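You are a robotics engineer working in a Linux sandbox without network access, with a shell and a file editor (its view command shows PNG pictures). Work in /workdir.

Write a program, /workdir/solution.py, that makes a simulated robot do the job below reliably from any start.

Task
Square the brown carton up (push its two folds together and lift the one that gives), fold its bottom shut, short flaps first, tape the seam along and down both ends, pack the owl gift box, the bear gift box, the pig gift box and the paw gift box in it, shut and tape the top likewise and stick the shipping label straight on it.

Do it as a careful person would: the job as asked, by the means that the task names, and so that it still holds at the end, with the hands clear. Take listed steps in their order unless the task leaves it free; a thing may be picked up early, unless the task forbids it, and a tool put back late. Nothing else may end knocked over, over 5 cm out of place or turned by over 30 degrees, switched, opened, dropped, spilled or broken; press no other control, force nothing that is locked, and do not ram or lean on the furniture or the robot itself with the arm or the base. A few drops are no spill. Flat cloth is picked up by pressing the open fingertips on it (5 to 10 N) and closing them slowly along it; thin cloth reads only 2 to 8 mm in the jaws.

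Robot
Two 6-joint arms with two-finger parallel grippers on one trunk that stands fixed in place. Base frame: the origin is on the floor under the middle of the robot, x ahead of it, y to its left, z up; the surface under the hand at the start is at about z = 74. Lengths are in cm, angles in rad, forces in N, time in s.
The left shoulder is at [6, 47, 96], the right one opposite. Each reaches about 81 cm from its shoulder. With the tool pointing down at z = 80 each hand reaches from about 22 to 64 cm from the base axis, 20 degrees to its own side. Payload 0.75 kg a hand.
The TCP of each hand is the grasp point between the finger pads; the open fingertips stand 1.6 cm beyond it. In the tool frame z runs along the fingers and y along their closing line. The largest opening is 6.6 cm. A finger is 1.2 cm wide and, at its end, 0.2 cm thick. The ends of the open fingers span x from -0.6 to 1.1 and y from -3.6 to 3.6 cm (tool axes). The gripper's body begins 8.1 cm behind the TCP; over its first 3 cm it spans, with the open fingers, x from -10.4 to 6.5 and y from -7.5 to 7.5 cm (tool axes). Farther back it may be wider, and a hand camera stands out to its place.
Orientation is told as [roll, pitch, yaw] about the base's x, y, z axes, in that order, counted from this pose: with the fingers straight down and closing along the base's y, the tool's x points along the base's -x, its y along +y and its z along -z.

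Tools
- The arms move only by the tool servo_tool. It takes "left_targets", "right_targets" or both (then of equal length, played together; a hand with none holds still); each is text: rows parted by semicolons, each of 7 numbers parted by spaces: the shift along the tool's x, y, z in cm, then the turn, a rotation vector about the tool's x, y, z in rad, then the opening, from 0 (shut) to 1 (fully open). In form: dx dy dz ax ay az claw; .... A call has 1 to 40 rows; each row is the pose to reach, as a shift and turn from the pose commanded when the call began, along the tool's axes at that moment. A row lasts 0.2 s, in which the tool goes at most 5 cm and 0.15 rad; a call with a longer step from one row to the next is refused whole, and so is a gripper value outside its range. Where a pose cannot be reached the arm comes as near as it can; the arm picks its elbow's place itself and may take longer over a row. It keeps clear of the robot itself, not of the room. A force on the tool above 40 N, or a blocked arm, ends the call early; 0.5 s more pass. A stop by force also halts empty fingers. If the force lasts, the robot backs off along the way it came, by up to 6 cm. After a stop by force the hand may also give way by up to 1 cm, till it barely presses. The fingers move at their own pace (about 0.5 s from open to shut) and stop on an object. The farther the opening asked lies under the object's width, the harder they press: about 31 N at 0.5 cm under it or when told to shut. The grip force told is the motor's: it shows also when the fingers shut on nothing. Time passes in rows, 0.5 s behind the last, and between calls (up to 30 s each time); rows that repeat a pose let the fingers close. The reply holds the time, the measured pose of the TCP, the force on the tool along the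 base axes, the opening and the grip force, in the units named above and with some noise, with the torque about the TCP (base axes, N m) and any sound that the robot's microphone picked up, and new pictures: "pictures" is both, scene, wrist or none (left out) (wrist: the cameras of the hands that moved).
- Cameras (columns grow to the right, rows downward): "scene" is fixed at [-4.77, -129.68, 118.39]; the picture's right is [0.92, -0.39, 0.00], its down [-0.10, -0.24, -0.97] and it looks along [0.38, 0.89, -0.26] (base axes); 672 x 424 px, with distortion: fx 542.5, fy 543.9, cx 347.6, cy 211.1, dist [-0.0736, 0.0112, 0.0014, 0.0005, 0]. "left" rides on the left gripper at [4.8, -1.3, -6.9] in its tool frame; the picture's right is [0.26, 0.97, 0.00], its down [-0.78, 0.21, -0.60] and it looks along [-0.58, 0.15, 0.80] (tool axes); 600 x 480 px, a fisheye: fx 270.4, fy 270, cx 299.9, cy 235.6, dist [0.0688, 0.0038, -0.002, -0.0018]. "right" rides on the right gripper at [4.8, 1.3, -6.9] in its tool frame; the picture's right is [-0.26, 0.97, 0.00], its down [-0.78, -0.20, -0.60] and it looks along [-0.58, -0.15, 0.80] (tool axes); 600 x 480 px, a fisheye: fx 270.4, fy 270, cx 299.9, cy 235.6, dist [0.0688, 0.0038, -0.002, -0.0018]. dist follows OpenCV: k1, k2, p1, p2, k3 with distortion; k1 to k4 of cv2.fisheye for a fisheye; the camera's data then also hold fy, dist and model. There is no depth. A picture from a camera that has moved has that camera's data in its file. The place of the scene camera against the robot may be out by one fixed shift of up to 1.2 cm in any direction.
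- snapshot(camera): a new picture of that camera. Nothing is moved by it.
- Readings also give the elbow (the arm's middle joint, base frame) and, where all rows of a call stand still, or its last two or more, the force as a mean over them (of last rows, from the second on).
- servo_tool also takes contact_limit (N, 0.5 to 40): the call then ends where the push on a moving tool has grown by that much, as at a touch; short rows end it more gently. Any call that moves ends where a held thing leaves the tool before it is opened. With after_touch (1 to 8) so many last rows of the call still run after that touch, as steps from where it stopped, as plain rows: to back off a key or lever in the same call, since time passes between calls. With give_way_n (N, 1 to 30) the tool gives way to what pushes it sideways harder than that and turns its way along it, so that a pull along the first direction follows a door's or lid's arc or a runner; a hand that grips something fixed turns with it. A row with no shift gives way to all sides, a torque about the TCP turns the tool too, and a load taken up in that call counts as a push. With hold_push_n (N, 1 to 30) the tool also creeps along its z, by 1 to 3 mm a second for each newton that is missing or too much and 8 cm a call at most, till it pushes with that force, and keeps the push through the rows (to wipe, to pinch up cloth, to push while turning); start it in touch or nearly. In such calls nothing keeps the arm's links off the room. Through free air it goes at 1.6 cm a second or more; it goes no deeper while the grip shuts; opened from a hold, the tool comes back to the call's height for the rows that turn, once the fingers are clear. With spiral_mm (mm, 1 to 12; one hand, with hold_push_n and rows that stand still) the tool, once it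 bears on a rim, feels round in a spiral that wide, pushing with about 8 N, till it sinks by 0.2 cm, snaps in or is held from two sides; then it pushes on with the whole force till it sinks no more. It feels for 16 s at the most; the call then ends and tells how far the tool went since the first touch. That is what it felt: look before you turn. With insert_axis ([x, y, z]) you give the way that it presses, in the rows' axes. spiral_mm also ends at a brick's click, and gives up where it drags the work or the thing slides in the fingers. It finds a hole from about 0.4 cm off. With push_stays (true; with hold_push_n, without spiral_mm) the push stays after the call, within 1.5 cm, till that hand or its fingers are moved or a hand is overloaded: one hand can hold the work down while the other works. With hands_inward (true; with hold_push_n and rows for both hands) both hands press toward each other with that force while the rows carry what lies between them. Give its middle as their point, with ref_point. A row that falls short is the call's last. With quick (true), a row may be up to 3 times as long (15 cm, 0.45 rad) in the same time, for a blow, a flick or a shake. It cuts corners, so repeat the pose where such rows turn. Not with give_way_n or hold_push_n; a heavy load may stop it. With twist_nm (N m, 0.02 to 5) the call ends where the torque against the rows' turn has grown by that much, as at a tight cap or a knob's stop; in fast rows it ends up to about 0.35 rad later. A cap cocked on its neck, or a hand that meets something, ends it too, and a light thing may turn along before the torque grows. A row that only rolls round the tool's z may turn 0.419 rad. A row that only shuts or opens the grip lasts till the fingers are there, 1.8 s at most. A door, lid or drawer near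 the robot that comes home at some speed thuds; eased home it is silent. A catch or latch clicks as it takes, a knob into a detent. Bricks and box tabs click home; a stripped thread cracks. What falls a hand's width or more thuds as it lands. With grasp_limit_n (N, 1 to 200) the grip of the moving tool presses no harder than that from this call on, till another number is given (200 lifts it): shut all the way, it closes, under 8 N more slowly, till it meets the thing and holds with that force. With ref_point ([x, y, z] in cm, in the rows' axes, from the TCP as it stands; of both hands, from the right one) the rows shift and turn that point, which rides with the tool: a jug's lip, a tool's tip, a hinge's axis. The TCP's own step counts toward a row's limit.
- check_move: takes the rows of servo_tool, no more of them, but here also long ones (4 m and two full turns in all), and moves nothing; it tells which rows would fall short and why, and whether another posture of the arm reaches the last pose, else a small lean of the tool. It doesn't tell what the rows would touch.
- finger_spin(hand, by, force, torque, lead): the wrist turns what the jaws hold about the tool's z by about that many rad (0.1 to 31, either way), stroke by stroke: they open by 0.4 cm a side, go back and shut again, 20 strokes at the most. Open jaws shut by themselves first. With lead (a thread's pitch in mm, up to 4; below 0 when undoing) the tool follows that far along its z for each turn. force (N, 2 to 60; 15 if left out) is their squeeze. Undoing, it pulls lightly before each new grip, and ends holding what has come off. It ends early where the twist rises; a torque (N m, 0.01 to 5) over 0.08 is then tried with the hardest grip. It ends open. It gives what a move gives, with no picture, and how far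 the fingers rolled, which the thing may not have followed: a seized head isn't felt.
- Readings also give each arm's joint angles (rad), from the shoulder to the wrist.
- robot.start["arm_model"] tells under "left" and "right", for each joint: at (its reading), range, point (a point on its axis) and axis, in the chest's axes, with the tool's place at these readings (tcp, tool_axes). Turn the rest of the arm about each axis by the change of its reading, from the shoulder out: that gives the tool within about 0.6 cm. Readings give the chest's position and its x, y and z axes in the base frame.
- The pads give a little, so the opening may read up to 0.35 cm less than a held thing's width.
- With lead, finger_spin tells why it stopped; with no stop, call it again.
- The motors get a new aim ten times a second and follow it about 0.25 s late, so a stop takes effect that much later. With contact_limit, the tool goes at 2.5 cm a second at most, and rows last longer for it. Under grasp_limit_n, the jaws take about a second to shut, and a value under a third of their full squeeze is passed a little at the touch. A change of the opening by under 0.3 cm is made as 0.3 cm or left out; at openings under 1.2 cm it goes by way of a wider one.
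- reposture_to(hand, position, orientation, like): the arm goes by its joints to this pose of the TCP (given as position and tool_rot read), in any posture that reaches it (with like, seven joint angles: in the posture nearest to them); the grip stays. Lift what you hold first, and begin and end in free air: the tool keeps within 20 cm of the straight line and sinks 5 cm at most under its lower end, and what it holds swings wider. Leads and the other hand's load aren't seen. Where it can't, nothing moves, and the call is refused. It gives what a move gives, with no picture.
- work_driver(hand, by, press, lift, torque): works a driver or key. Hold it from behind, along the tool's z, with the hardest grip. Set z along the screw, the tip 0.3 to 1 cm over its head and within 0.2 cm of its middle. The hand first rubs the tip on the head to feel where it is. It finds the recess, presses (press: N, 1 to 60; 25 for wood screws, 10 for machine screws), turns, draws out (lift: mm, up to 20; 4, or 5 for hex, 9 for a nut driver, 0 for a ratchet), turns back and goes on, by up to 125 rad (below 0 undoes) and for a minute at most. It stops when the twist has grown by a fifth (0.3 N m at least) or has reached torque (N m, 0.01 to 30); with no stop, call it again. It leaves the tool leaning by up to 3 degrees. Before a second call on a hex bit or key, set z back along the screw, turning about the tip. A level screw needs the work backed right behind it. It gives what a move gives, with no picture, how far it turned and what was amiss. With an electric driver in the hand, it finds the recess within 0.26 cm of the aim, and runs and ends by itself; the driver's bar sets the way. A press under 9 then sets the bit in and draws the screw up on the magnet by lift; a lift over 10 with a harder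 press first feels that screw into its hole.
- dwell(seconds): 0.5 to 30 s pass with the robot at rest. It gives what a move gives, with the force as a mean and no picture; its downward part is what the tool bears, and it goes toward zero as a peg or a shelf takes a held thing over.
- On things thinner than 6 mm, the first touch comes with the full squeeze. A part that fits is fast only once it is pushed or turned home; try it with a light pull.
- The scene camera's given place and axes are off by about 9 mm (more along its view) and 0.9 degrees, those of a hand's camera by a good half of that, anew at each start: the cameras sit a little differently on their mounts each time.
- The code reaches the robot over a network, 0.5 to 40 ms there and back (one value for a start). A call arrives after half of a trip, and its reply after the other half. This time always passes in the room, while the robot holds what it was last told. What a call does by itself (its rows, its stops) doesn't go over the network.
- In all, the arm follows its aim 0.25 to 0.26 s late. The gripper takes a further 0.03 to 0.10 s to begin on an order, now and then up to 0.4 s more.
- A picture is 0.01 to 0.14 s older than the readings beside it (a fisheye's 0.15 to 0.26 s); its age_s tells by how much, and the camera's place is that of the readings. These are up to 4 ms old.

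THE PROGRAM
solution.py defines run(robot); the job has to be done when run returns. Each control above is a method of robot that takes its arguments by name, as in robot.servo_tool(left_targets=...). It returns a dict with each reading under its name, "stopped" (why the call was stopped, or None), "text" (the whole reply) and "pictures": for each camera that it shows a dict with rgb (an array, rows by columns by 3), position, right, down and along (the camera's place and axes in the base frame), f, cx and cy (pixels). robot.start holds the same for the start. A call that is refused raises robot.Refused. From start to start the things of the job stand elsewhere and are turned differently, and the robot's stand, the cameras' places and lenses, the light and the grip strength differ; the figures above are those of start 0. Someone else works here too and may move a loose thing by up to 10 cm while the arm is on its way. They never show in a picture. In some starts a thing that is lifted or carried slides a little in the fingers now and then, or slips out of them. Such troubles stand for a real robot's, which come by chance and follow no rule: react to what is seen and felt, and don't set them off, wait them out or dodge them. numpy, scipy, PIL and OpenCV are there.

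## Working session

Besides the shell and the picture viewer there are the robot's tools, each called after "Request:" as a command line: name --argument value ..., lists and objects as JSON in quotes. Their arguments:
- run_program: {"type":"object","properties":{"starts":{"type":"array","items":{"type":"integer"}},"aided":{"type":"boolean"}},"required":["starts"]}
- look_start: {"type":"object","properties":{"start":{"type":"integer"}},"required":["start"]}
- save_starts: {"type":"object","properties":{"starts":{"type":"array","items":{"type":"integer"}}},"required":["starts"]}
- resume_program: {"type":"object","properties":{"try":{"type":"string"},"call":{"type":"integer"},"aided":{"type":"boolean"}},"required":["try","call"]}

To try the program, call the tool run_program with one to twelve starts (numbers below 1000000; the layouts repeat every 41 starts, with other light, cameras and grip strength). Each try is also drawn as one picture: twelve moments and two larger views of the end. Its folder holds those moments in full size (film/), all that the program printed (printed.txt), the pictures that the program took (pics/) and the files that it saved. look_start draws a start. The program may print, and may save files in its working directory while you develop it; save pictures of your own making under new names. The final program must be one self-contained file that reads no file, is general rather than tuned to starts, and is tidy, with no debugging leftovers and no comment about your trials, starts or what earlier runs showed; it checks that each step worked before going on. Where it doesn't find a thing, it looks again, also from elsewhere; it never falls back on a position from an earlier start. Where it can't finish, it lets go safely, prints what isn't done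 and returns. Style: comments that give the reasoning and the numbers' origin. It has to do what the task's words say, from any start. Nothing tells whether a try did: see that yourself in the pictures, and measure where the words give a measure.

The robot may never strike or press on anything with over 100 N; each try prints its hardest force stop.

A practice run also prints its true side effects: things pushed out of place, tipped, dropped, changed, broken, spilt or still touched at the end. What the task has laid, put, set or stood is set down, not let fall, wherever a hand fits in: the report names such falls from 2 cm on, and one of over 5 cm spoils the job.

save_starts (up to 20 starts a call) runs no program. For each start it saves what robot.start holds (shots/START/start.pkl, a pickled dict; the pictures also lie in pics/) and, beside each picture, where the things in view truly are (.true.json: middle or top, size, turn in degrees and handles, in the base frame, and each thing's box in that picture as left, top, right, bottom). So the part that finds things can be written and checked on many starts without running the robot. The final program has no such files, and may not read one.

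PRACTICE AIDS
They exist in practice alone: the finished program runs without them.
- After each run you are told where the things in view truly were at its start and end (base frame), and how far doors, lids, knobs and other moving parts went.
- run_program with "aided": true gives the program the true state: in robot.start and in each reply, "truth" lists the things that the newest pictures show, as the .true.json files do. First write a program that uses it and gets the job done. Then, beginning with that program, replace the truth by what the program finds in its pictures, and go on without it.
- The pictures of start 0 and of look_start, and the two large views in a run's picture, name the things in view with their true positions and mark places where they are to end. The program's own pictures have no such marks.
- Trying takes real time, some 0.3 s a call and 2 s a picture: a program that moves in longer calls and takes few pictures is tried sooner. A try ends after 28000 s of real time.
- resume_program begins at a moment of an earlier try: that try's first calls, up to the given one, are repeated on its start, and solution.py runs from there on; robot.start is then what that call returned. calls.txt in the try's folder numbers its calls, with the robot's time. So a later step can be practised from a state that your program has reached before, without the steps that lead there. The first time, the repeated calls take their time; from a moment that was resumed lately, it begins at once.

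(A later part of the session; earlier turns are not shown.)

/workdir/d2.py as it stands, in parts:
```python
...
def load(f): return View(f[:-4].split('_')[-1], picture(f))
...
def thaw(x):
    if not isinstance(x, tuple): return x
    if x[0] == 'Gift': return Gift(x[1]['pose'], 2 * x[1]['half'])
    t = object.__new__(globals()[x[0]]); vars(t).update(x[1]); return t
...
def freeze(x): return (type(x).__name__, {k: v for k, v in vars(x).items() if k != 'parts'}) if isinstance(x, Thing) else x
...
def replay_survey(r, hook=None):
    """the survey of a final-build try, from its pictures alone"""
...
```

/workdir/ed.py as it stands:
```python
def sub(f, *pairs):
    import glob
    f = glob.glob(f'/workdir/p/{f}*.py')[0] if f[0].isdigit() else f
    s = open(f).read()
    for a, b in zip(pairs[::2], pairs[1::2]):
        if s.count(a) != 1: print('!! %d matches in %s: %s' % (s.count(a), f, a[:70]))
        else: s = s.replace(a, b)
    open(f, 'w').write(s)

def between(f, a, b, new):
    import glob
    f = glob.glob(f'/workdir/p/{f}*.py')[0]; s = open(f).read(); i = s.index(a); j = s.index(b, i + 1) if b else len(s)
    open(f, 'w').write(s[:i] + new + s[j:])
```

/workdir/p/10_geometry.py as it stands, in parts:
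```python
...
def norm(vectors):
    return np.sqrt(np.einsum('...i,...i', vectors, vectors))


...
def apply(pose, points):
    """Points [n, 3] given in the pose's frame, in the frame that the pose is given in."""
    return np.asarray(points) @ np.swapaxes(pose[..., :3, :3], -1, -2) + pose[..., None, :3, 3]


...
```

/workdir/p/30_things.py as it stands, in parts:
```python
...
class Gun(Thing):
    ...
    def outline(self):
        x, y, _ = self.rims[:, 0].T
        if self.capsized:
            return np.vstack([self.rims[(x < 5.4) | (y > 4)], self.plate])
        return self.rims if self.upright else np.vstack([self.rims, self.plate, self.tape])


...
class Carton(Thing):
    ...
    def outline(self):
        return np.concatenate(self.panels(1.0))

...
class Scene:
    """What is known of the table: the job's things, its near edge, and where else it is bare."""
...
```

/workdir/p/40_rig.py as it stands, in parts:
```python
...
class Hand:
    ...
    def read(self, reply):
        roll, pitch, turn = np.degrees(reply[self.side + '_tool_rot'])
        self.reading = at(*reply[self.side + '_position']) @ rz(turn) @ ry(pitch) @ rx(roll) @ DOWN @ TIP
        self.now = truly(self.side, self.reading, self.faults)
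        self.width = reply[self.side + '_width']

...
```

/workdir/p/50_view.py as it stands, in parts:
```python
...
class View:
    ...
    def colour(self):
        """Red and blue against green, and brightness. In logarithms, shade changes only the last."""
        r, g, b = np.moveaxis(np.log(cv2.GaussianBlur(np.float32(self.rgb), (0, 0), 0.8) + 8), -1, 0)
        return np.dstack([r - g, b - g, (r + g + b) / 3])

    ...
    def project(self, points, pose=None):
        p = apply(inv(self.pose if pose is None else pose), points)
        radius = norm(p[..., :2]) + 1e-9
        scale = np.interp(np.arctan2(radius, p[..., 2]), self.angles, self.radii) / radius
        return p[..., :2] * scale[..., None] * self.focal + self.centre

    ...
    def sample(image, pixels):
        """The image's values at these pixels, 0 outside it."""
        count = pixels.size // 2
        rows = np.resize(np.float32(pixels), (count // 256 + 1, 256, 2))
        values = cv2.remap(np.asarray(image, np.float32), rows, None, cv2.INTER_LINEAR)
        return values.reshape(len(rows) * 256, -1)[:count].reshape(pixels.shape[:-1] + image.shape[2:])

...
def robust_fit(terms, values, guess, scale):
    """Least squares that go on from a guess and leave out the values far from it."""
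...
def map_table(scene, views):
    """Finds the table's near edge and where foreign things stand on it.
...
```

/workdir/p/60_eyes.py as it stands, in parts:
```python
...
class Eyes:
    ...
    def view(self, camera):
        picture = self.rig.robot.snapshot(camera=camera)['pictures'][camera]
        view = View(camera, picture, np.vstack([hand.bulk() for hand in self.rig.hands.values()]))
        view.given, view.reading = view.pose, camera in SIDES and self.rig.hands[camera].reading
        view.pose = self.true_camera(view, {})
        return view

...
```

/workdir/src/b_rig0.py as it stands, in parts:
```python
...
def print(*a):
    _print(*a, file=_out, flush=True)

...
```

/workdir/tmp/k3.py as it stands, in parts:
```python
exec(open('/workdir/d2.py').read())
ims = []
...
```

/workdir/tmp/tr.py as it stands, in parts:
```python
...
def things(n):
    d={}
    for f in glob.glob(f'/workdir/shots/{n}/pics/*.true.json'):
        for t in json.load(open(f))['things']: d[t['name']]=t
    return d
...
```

View /workdir/tmp/a.png

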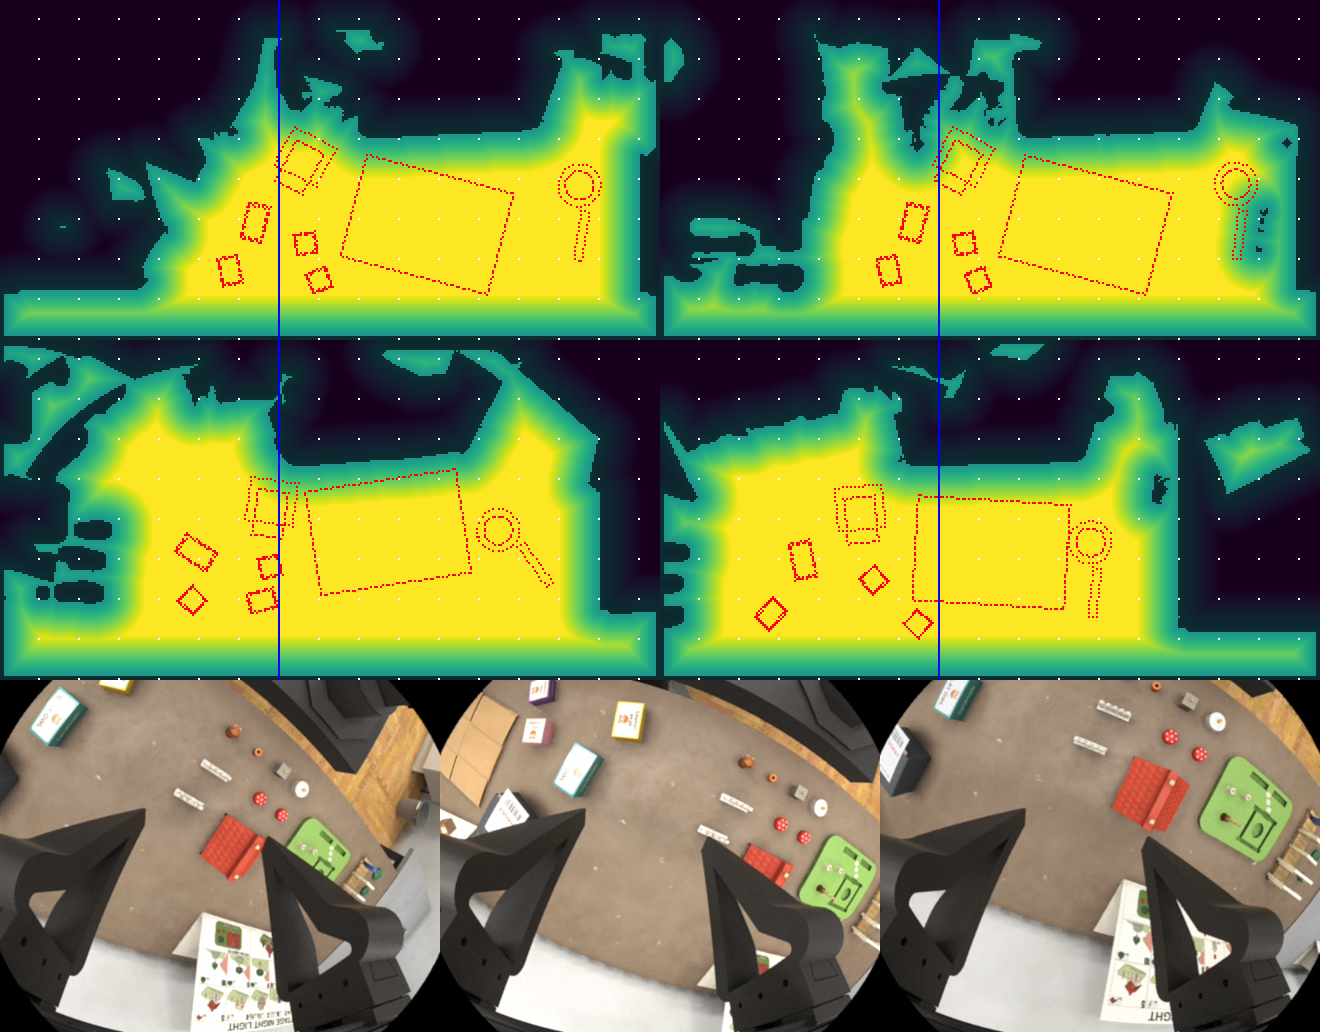

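```bash
cd /workdir; grep -n "def map_table" -A46 p/*.py | cut -d- -f3-; sed -n 1,62p p/50_view.py; sed -n 78,92p p/60_eyes.py
```

```text
p/50_view.py:87:def map_table(scene, views):
    """Finds the table's near edge and where foreign things stand on it.

    A cell is taken if many of the views show another colour than the table's at it or next to it;
    that also finds thin upright things. Lamps of different colours tint the table unevenly, so its
    colour is fitted as a smooth field, to the ground amid the job's things.
    """
    cells = np.dstack([*np.meshgrid(MAP_X, MAP_Y, indexing='ij'), np.full(scene.bare.shape, TABLE)])
    x, y = (cells[..., 0] - 45) / 30, cells[..., 1] / 50
    terms = np.dstack([np.ones_like(x), x, y, x * y / 3, x * x / 3, y * y / 3])
    known = np.vstack([moved(b.pose, filling(b.half + 1, 1.6)) for b in scene.blocks()])
    marks = np.array([place(b.pose) for b in scene.blocks()])
    amid = cv2.fillConvexPoly(np.zeros(x.shape, np.uint8), cv2.convexHull(
        np.int32(2 * (marks[:, [1, 0]] - (MAP_Y[0], MAP_X[0])))), 1) > 0
    near = ndimage.distance_transform_edt(~amid) < 20
    bare, behind, other = (np.zeros(x.shape, bool) for _ in range(3))
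    votes, voters = np.zeros((2, *x.shape))
    for view in views:
        pixels = view.project(cells)
        colour = view.sample(cv2.medianBlur(view.colour, 3), pixels)
        clear = view.sample(view.clear, pixels) > 0.99
        covered = view.sample(view.covered_by(known), pixels) > 0
        if view.camera in SIDES:  # a hand's tilt is too uncertain for flat angles
            clear &= norm(cells - place(view.pose)) < 1.7 * (view.pose[2, 3] - TABLE)
        ground = near & clear & ~covered
        if ground.sum() > 1000:
            scale = vec(0.09, 0.13, 0.6)
            off = colour - terms @ robust_fit(terms[ground], colour[ground],
                                              np.median(colour[ground], 0), scale)
            alike = (norm(off / scale) < 1) & (off[..., 2] < 0.35)
            bare |= clear & ~covered & ndimage.binary_opening(alike, iterations=2)
            other |= clear & ~covered & ~alike
            behind |= clear & covered
            # A slim thing as pale as the table is still brighter than the ground on either side.
            odd = ~alike | (ndimage.white_tophat(colour[..., 2], 9) > 0.15) & (off[..., 2] > 0.08)
            steep = clear & ~covered & (view.camera in SIDES)
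            votes += steep & (ndimage.uniform_filter(np.float32(steep & odd), 7) > 0.1)
            voters += steep
    patches = ndimage.label(bare | behind | amid)[0]
    bare &= np.isin(patches, patches[amid])
    first = bare.argmax(0)
    rims = [j for j, i in enumerate(first) if other[max(i - 4, 0):i, j].any() and MAP_X[i] < 40]
    expect(len(rims) > 30, 'the near edge of the table is not seen')
    edge = MAP_X[first[rims]]
    scene.edge = robust_fit(np.vander(MAP_Y[rims], 2), edge, np.percentile(edge, 35), 5.0)
    free = bare | behind | amid | (scene.inside_edge(cells) < 3)
    free = ~ndimage.binary_opening(~free, iterations=2, border_value=1)
# ==== Seeing ======================================================================================

class View:
    """One picture and its camera, whose frame has x to the right, y down and z ahead."""

    def __init__(self, camera, picture, arms=NOTHING):
        self.camera, self.rgb = camera, np.asarray(picture['rgb'])
        u, _, vt = np.linalg.svd(np.column_stack([picture[k] for k in ('right', 'down', 'along')]))
        self.pose = at(*picture['position'])
        self.pose[:3, :3] = u @ vt
        self.focal = vec(picture['f'], picture.get('fy', picture['f']))
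        self.centre = vec(picture['cx'], picture['cy'])
        # Either kind of lens as a table: a ray's angle from the axis, and its radius in the picture.
        k = vec(*picture.get('dist', [0] * 5))
        if picture.get('model') == 'fisheye':
            self.angles = np.linspace(0, 1.5, 300)
            self.radii = self.angles * np.polyval([*k[::-1], 1], self.angles ** 2)
        else:
            self.angles = np.linspace(0, 0.95, 300)
            self.radii = np.tan(self.angles) * np.polyval([k[1], k[0], 1], np.tan(self.angles) ** 2)
        self.clear = ~self.hidden_by(arms)

    @property
    @lru_cache(maxsize=3)
    def colour(self):
        """Red and blue against green, and brightness. In logarithms, shade changes only the last."""
        r, g, b = np.moveaxis(np.log(cv2.GaussianBlur(np.float32(self.rgb), (0, 0), 0.8) + 8), -1, 0)
        return np.dstack([r - g, b - g, (r + g + b) / 3])

    @property
    @lru_cache(maxsize=3)
    def slopes(self):
        """The colour's change from pixel to pixel, scaled so that 1 stands well out of the grain."""
        slopes = np.array(np.gradient(self.colour * np.float32((1.5, 1.5, 1)), axis=(1, 0)))
        return slopes / max(1.5 * np.median(norm(slopes)[:, self.clear]), 0.012)

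    def project(self, points, pose=None):
        p = apply(inv(self.pose if pose is None else pose), points)
        radius = norm(p[..., :2]) + 1e-9
        scale = np.interp(np.arctan2(radius, p[..., 2]), self.angles, self.radii) / radius
        return p[..., :2] * scale[..., None] * self.focal + self.centre

    def rays(self, pixels):
        """Unit vectors through pixels, in the camera's frame."""
        flat = (pixels - self.centre) / self.focal
        radius = norm(flat)[..., None] + 1e-9
        angle = np.interp(radius, self.radii, self.angles)
        return np.concatenate([flat / radius * np.sin(angle), np.cos(angle)], -1)

    @staticmethod
    def sample(image, pixels):
        """The image's values at these pixels, 0 outside it."""
        count = pixels.size // 2
        rows = np.resize(np.float32(pixels), (count // 256 + 1, 256, 2))
        values = cv2.remap(np.asarray(image, np.float32), rows, None, cv2.INTER_LINEAR)
        return values.reshape(len(rows) * 256, -1)[:count].reshape(pixels.shape[:-1] + image.shape[2:])

    def covered_by(self, bulk):
        """The pixels that these balls cover."""
        rows, columns = self.rgb.shape[:2]
        rays = self.rays(np.dstack(np.meshgrid(np.arange(2, columns, 4), np.arange(2, rows, 4))))
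        centres = apply(inv(self.pose), bulk[:, :3])
        self.rig, self.scene = rig, rig.scene
        self.mounts = dict.fromkeys(MOUNT, np.zeros(6))
        self.views, self.casts = [], {}

    def view(self, camera):
        picture = self.rig.robot.snapshot(camera=camera)['pictures'][camera]
        view = View(camera, picture, np.vstack([hand.bulk() for hand in self.rig.hands.values()]))
        view.given, view.reading = view.pose, camera in SIDES and self.rig.hands[camera].reading
        view.pose = self.true_camera(view, {})
        return view

    def true_camera(self, view, changes):
        """Where a picture was taken from, by the calibration with these changes."""
        camera = view.camera
        pose = view.given @ from_steps(self.mounts[camera] + changes.get((camera, 'mount'), 0) + changes.get(view, 0))
```

```bash
cd /workdir; export OMP_NUM_THREADS=1 OPENBLAS_NUM_THREADS=1; sed -n 72,86p p/50_view.py; sed -n 133,140p p/50_view.py; cat > tmp/k4.py <<'E'
exec(open('/workdir/d2.py').read())
for r in eval(sys.argv[1]):
    E = replay_survey(r)
    pickle.dump(([{k: v for k, v in vars(w).items()} for w in E.views], {k: freeze(v) for k, v in E.scene.things.items()}), open(f'tmp/views{r[0]}_{r[1]}.pkl', 'wb'))
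E
python3 tmp/k4.py "[(146,239),(146,238),(143,232),(146,242)]" & python3 tmp/k4.py "[(108,75),(146,237),(146,240),(143,234)]"; wait; ls -la tmp/views*
```

```text
        dark &= norm(self.colour[..., :2]) < 0.3
        rim = self.rays(np.dstack(np.meshgrid(range(columns), range(rows))))[..., 2] < cos(60)
        return ndimage.binary_dilation(self.covered_by(arms) & dark | rim, iterations=5, border_value=1)


def robust_fit(terms, values, guess, scale):
    """Least squares that go on from a guess and leave out the values far from it."""
    for _ in range(8):
        misses = ((values - guess) / scale).reshape(len(values), -1)
        weights = np.maximum(1 - norm(misses) ** 2, 1e-3)
        factors = np.linalg.lstsq((terms.T * weights).T, (values.T * weights).T, rcond=1e-3)[0]
        guess = terms @ factors
    return factors


    free = ~ndimage.binary_opening(~free, iterations=2, border_value=1)
    ours = np.min([gap_to_block(balls(cells[:, :, None], 4), block) for block in scene.blocks()], 0) < 0
    spots = ndimage.label((votes > 0.3 * voters) & ~ours & ~amid & (scene.inside_edge(cells) >= 4))[0]
    free &= (spots == 0) | (np.bincount(spots.ravel())[spots] < 40)  # specks under 10 cm2 are glints
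    scene.bare = (ndimage.distance_transform_edt(free) - ndimage.distance_transform_edt(~free)) / 2


-rw-r--r-- 1 agent agent 30112773 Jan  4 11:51 tmp/views108_75.pkl
-rw-r--r-- 1 agent agent 31270333 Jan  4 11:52 tmp/views143_234.pkl
-rw-r--r-- 1 agent agent 30112773 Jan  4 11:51 tmp/views146_237.pkl
-rw-r--r-- 1 agent agent 35900573 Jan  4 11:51 tmp/views146_239.pkl
-rw-r--r-- 1 agent agent 30112773 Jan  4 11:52 tmp/views146_240.pkl
Traceback (most recent call last):
  File "/workdir/tmp/k4.py", line 3, in <module>
    E = replay_survey(r)
  File "<string>", line 170, in replay_survey
  File "/workdir/p/60_eyes.py", line 265, in survey
    for pose in plan_tour(self.scene, side, self.rig.hands[OTHER[side]].bulk(), self.rig.random):
                ~~~~~~~~~^^^^^^^^^^^^^^^^^^^^^^^^^^^^^^^^^^^^^^^^^^^^^^^^^^^^^^^^^^^^^^^^^^^^^^^
  File "/workdir/p/70_plans.py", line 32, in plan_tour
    expect(len(poses) >= 9, f'the {side} hand has no room to look round')
    ~~~~~~^^^^^^^^^^^^^^^^^^^^^^^^^^^^^^^^^^^^^^^^^^^^^^^^^^^^^^^^^^^^^^^
  File "/workdir/p/10_geometry.py", line 29, in expect
    raise Trouble(complaint)
Trouble: the left hand has no room to look round
```

```bash
cd /workdir; export OMP_NUM_THREADS=1 OPENBLAS_NUM_THREADS=1; cat > tmp/k4.py <<'E'
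exec(open('/workdir/d2.py').read())
for r in eval(sys.argv[1]):
    H = []
    try: replay_survey(r, H.append)
    except Trouble as t: print(r, t)
    E = H[0]
    pickle.dump(([{k: v for k, v in vars(w).items()} for w in E.views], {k: freeze(v) for k, v in E.scene.things.items()}), open(f'tmp/views{r[0]}_{r[1]}.pkl', 'wb'))
E
python3 tmp/k4.py "[(146,238),(143,232)]" & python3 tmp/k4.py "[(146,242)]"; wait
cp p/50_view.py tmp/view_old.py
cat > tmp/e.py <<'E'
from ed import *
sub('50', """            off = colour - terms @ robust_fit(terms[ground], colour[ground],
                                              np.median(colour[ground], 0), scale)
            alike = (norm(off / scale) < 1) & (off[..., 2] < 0.35)
            bare |= clear & ~covered & ndimage.binary_opening(alike, iterations=2)
""", """            off = colour - np.median(colour[ground], 0)
            for _ in range(3):
                off = colour - terms @ robust_fit(terms[ground], colour[ground], (colour - off)[ground], scale)
                alike = (norm(off / scale) < 1) & (off[..., 2] < 0.35)
                plain = clear & ~covered & ndimage.binary_opening(alike, iterations=2)
                ground = ndimage.binary_dilation(ground, iterations=30, mask=plain)
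            bare |= plain
""")
E
PYTHONPATH=. python3 tmp/e.py
cat > tmp/k5.py <<'E'
exec(open('/workdir/d2.py').read())
import time
new = map_table; src = open('tmp/view_old.py').read(); exec(src[src.index('def map_table'):]); old = map_table
rows = []
for f in sys.argv[1:]:
    V, T = pickle.load(open(f'tmp/views{f}.pkl', 'rb')); views = []
    for d in V: v = object.__new__(View); vars(v).update(d); views.append(v)
    for m in (old, new):
        sc = Scene(); sc.things.update({k: thaw(v) for k, v in T.items()}); t = time.time(); m(sc, views); b = sc.bare; print(f, round(time.time() - t, 1), sc.edge)
        im = cv2.applyColorMap(np.clip(128 + 12 * b, 0, 255).astype(np.uint8), cv2.COLORMAP_VIRIDIS); im[b <= 0] //= 3
        for n, t in sc.things.items():
            for p in apply(t.pose, t.outline[:, 0]): im[min(int((p[0] - 10) * 2), 169), int((p[1] + 95) * 2)] = (0, 0, 255)
        im[::20, 10::20] = 255; im[:, 190] = (255, 0, 0)
        rows.append(cv2.putText(np.ascontiguousarray(im[::-1, ::-1]), f, (3, 12), 0, 0.4, (255, 255, 255)))
cv2.imwrite('tmp/a.png', np.vstack([np.hstack(rows[i:i + 4]) for i in range(0, len(rows), 4)]))
E
python3 tmp/k5.py 146_239 108_75 146_238 143_232 146_242 146_237 146_240 143_234
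```

```text
(146, 238) the left hand has no room to look round
146_239 0.6 [ 0.   18.23]
146_239 0.8 [ 0.   18.16]
108_75 0.5 [-0.   17.83]
108_75 0.7 [-0.   17.89]
146_238 0.4 [-0.69 -2.3 ]
146_238 0.5 [-0.14 21.36]
143_232 0.5 [ 0.01 28.19]
143_232 0.7 [ 0.01 28.18]
146_242 0.5 [ 0.   23.22]
146_242 0.8 [ 0.   23.23]
146_237 0.6 [-0.01 23.57]
146_237 0.8 [-0.01 23.57]
146_240 0.6 [-0.01 23.78]
146_240 0.8 [-0.01 23.8 ]
143_234 0.6 [-0.01 28.46]
143_234 0.7 [-0.01 28.29]
```

View /workdir/tmp/a.png

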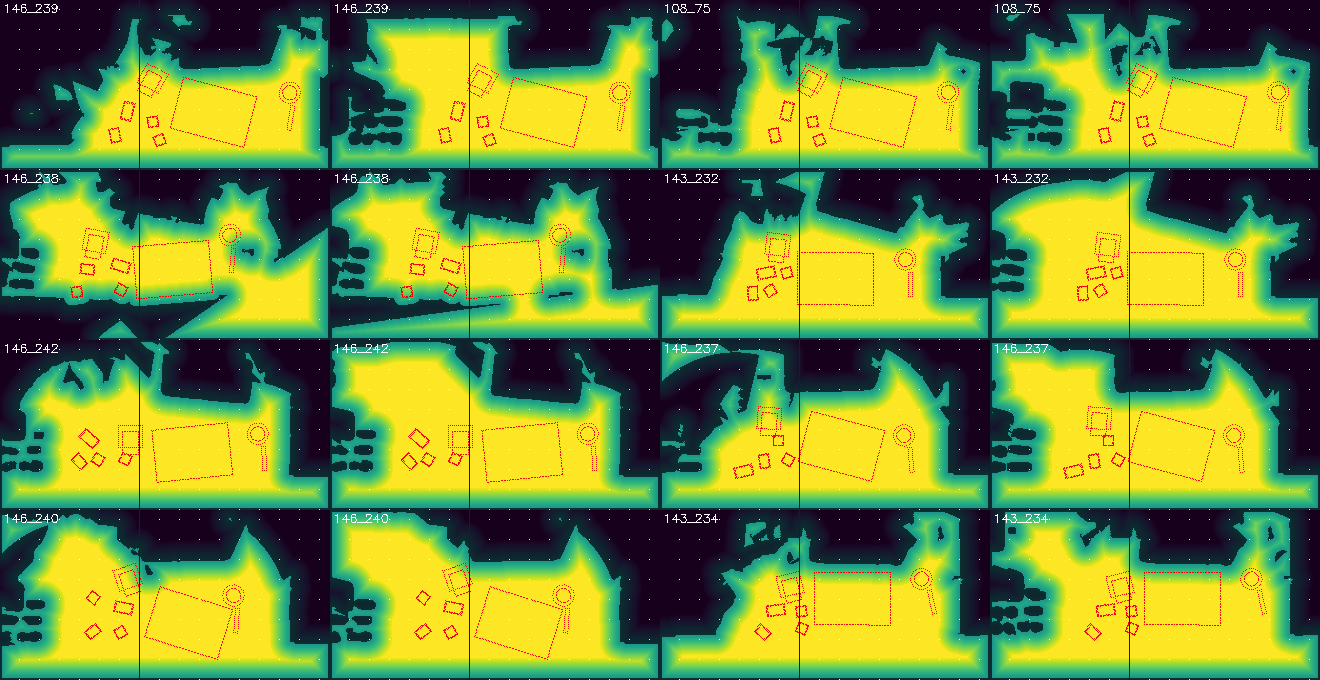

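```bash
cd /workdir; export OMP_NUM_THREADS=1 OPENBLAS_NUM_THREADS=1; cat > tmp/k6.py <<'E'
exec(open('/workdir/d2.py').read())
src = open('p/50_view.py').read(); G = {}
exec(src[src.index('def map_table'):].replace("    scene.bare = (", "    G.update(locals())\n    scene.bare = (").replace("            bare |= plain\n", "            bare |= plain; G.setdefault('pl', []).append((view, plain, clear & ~covered & ~alike, view.sample(view.rgb, pixels)))\n"))
V, T = pickle.load(open(f'tmp/views146_238.pkl', 'rb')); views = []
for d in V: v = object.__new__(View); vars(v).update(d); views.append(v)
print([v.camera[0] for v in views])
sc = Scene(); sc.things.update({k: thaw(v) for k, v in T.items()}); map_table(sc, views)
ims = []
for v, pl, ot, rgb in G['pl'][:11]:
    im = np.uint8(rgb)[..., ::-1].copy(); im[pl ^ ndimage.binary_erosion(pl)] = (0, 255, 0); im[~pl & ~ot] //= 2
    ims.append(cv2.putText(np.ascontiguousarray(im[::-1, ::-1]), v.camera, (3, 12), 0, 0.4, (255, 255, 255)))
im = np.uint8(np.dstack([G['bare'], G['other'], G['behind']]) * 200)
for j in G['rims']: im[G['first'][j], j] = 255
ims.append(im[::-1, ::-1])
cv2.imwrite('tmp/a.png', cv2.resize(np.vstack([np.hstack(ims[i:i + 4]) for i in range(0, 12, 4)]), None, fx=1.3, fy=1.3))
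E
python3 tmp/k6.py
```

```text
['l', 'r', 's', 'l', 'l', 'r', 'r', 'r', 'r', 'r', 'r', 'r', 'r', 'r', 'r', 'r', 'r']
```

View /workdir/tmp/a.png

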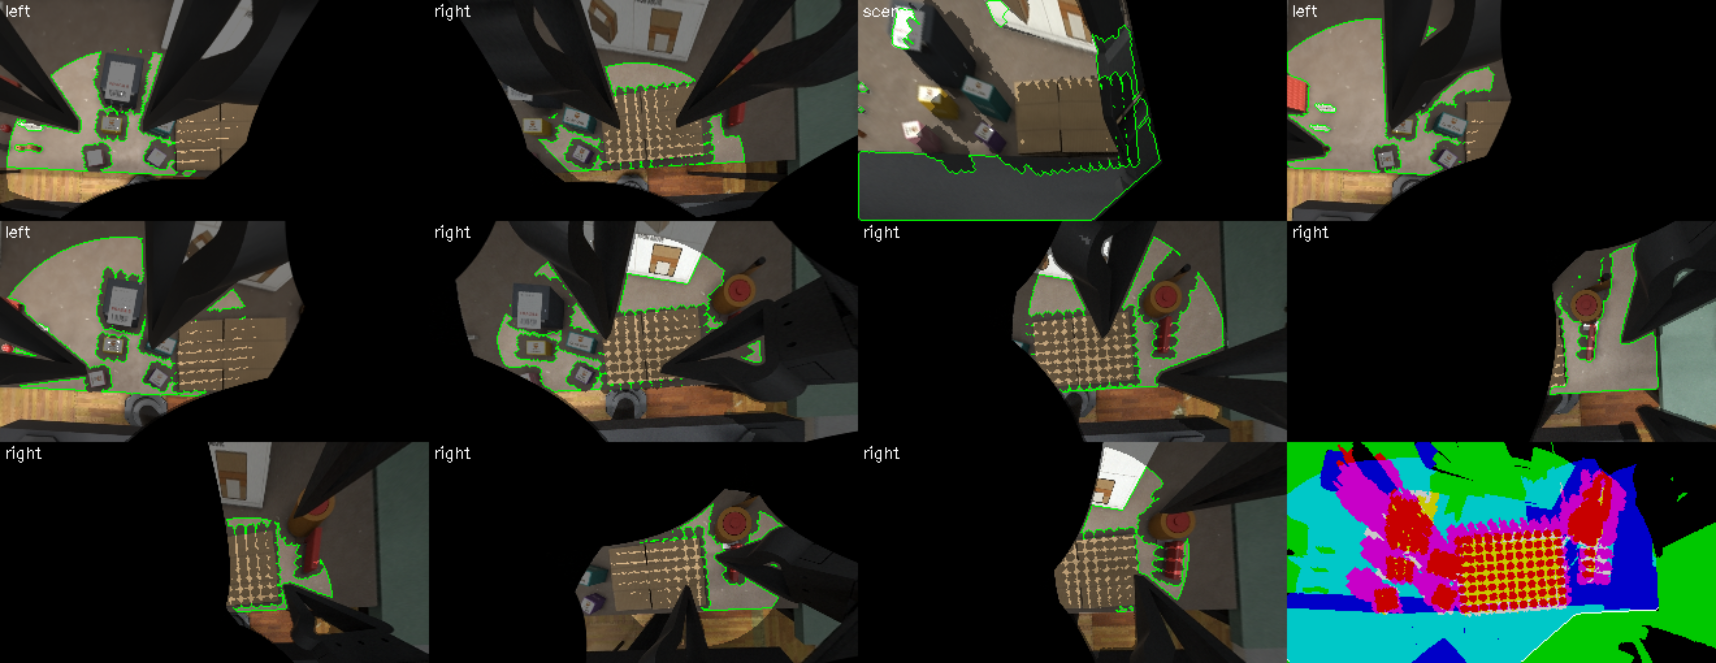

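```bash
cd /workdir; export OMP_NUM_THREADS=1 OPENBLAS_NUM_THREADS=1; cat > tmp/e.py <<'E'
from ed import *
sub('50', """    colour is fitted as a smooth field, to the ground amid the job's things.
""", """    colour is fitted as a smooth field: to the ground near the job's things, then ever further out.
    The scene camera may see more of the bench than of the table, so it goes by what the hands found.
""", """    for view in views:
        pixels = view.project(cells)
""", """    for view in sorted(views, key=lambda view: view.camera == 'scene'):
        pixels = view.project(cells)
""", "        ground = near & clear & ~covered\n", "        ground = (near if view.camera in SIDES else bare) & clear & ~covered\n")
E
PYTHONPATH=. python3 tmp/e.py;  python3 tmp/k5.py 146_239 108_75 146_238 143_232 146_242 146_237 146_240 143_234; (python3 tmp/k4.py "[(146,241),(146,243),(146,244),(143,229),(143,230),(143,231),(143,233),(143,235),(143,236),(133,221),(133,222),(133,223)]" > tmp/k4.txt 2>&1 &)
```

```text
146_239 0.8 [ 0.   18.23]
146_239 1.0 [ 0.   18.16]
108_75 0.6 [-0.   17.83]
108_75 0.9 [-0.  17.9]
146_238 0.4 [-0.69 -2.3 ]
146_238 0.7 [-0.   28.95]
143_232 0.6 [ 0.01 28.19]
143_232 0.8 [ 0.01 28.18]
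146_242 0.6 [ 0.   23.22]
146_242 0.8 [ 0.   23.23]
146_237 0.6 [-0.01 23.57]
146_237 0.9 [-0.01 23.65]
146_240 0.6 [-0.01 23.78]
146_240 0.9 [-0.01 23.81]
143_234 0.7 [-0.01 28.46]
143_234 0.8 [-0.01 28.35]
```

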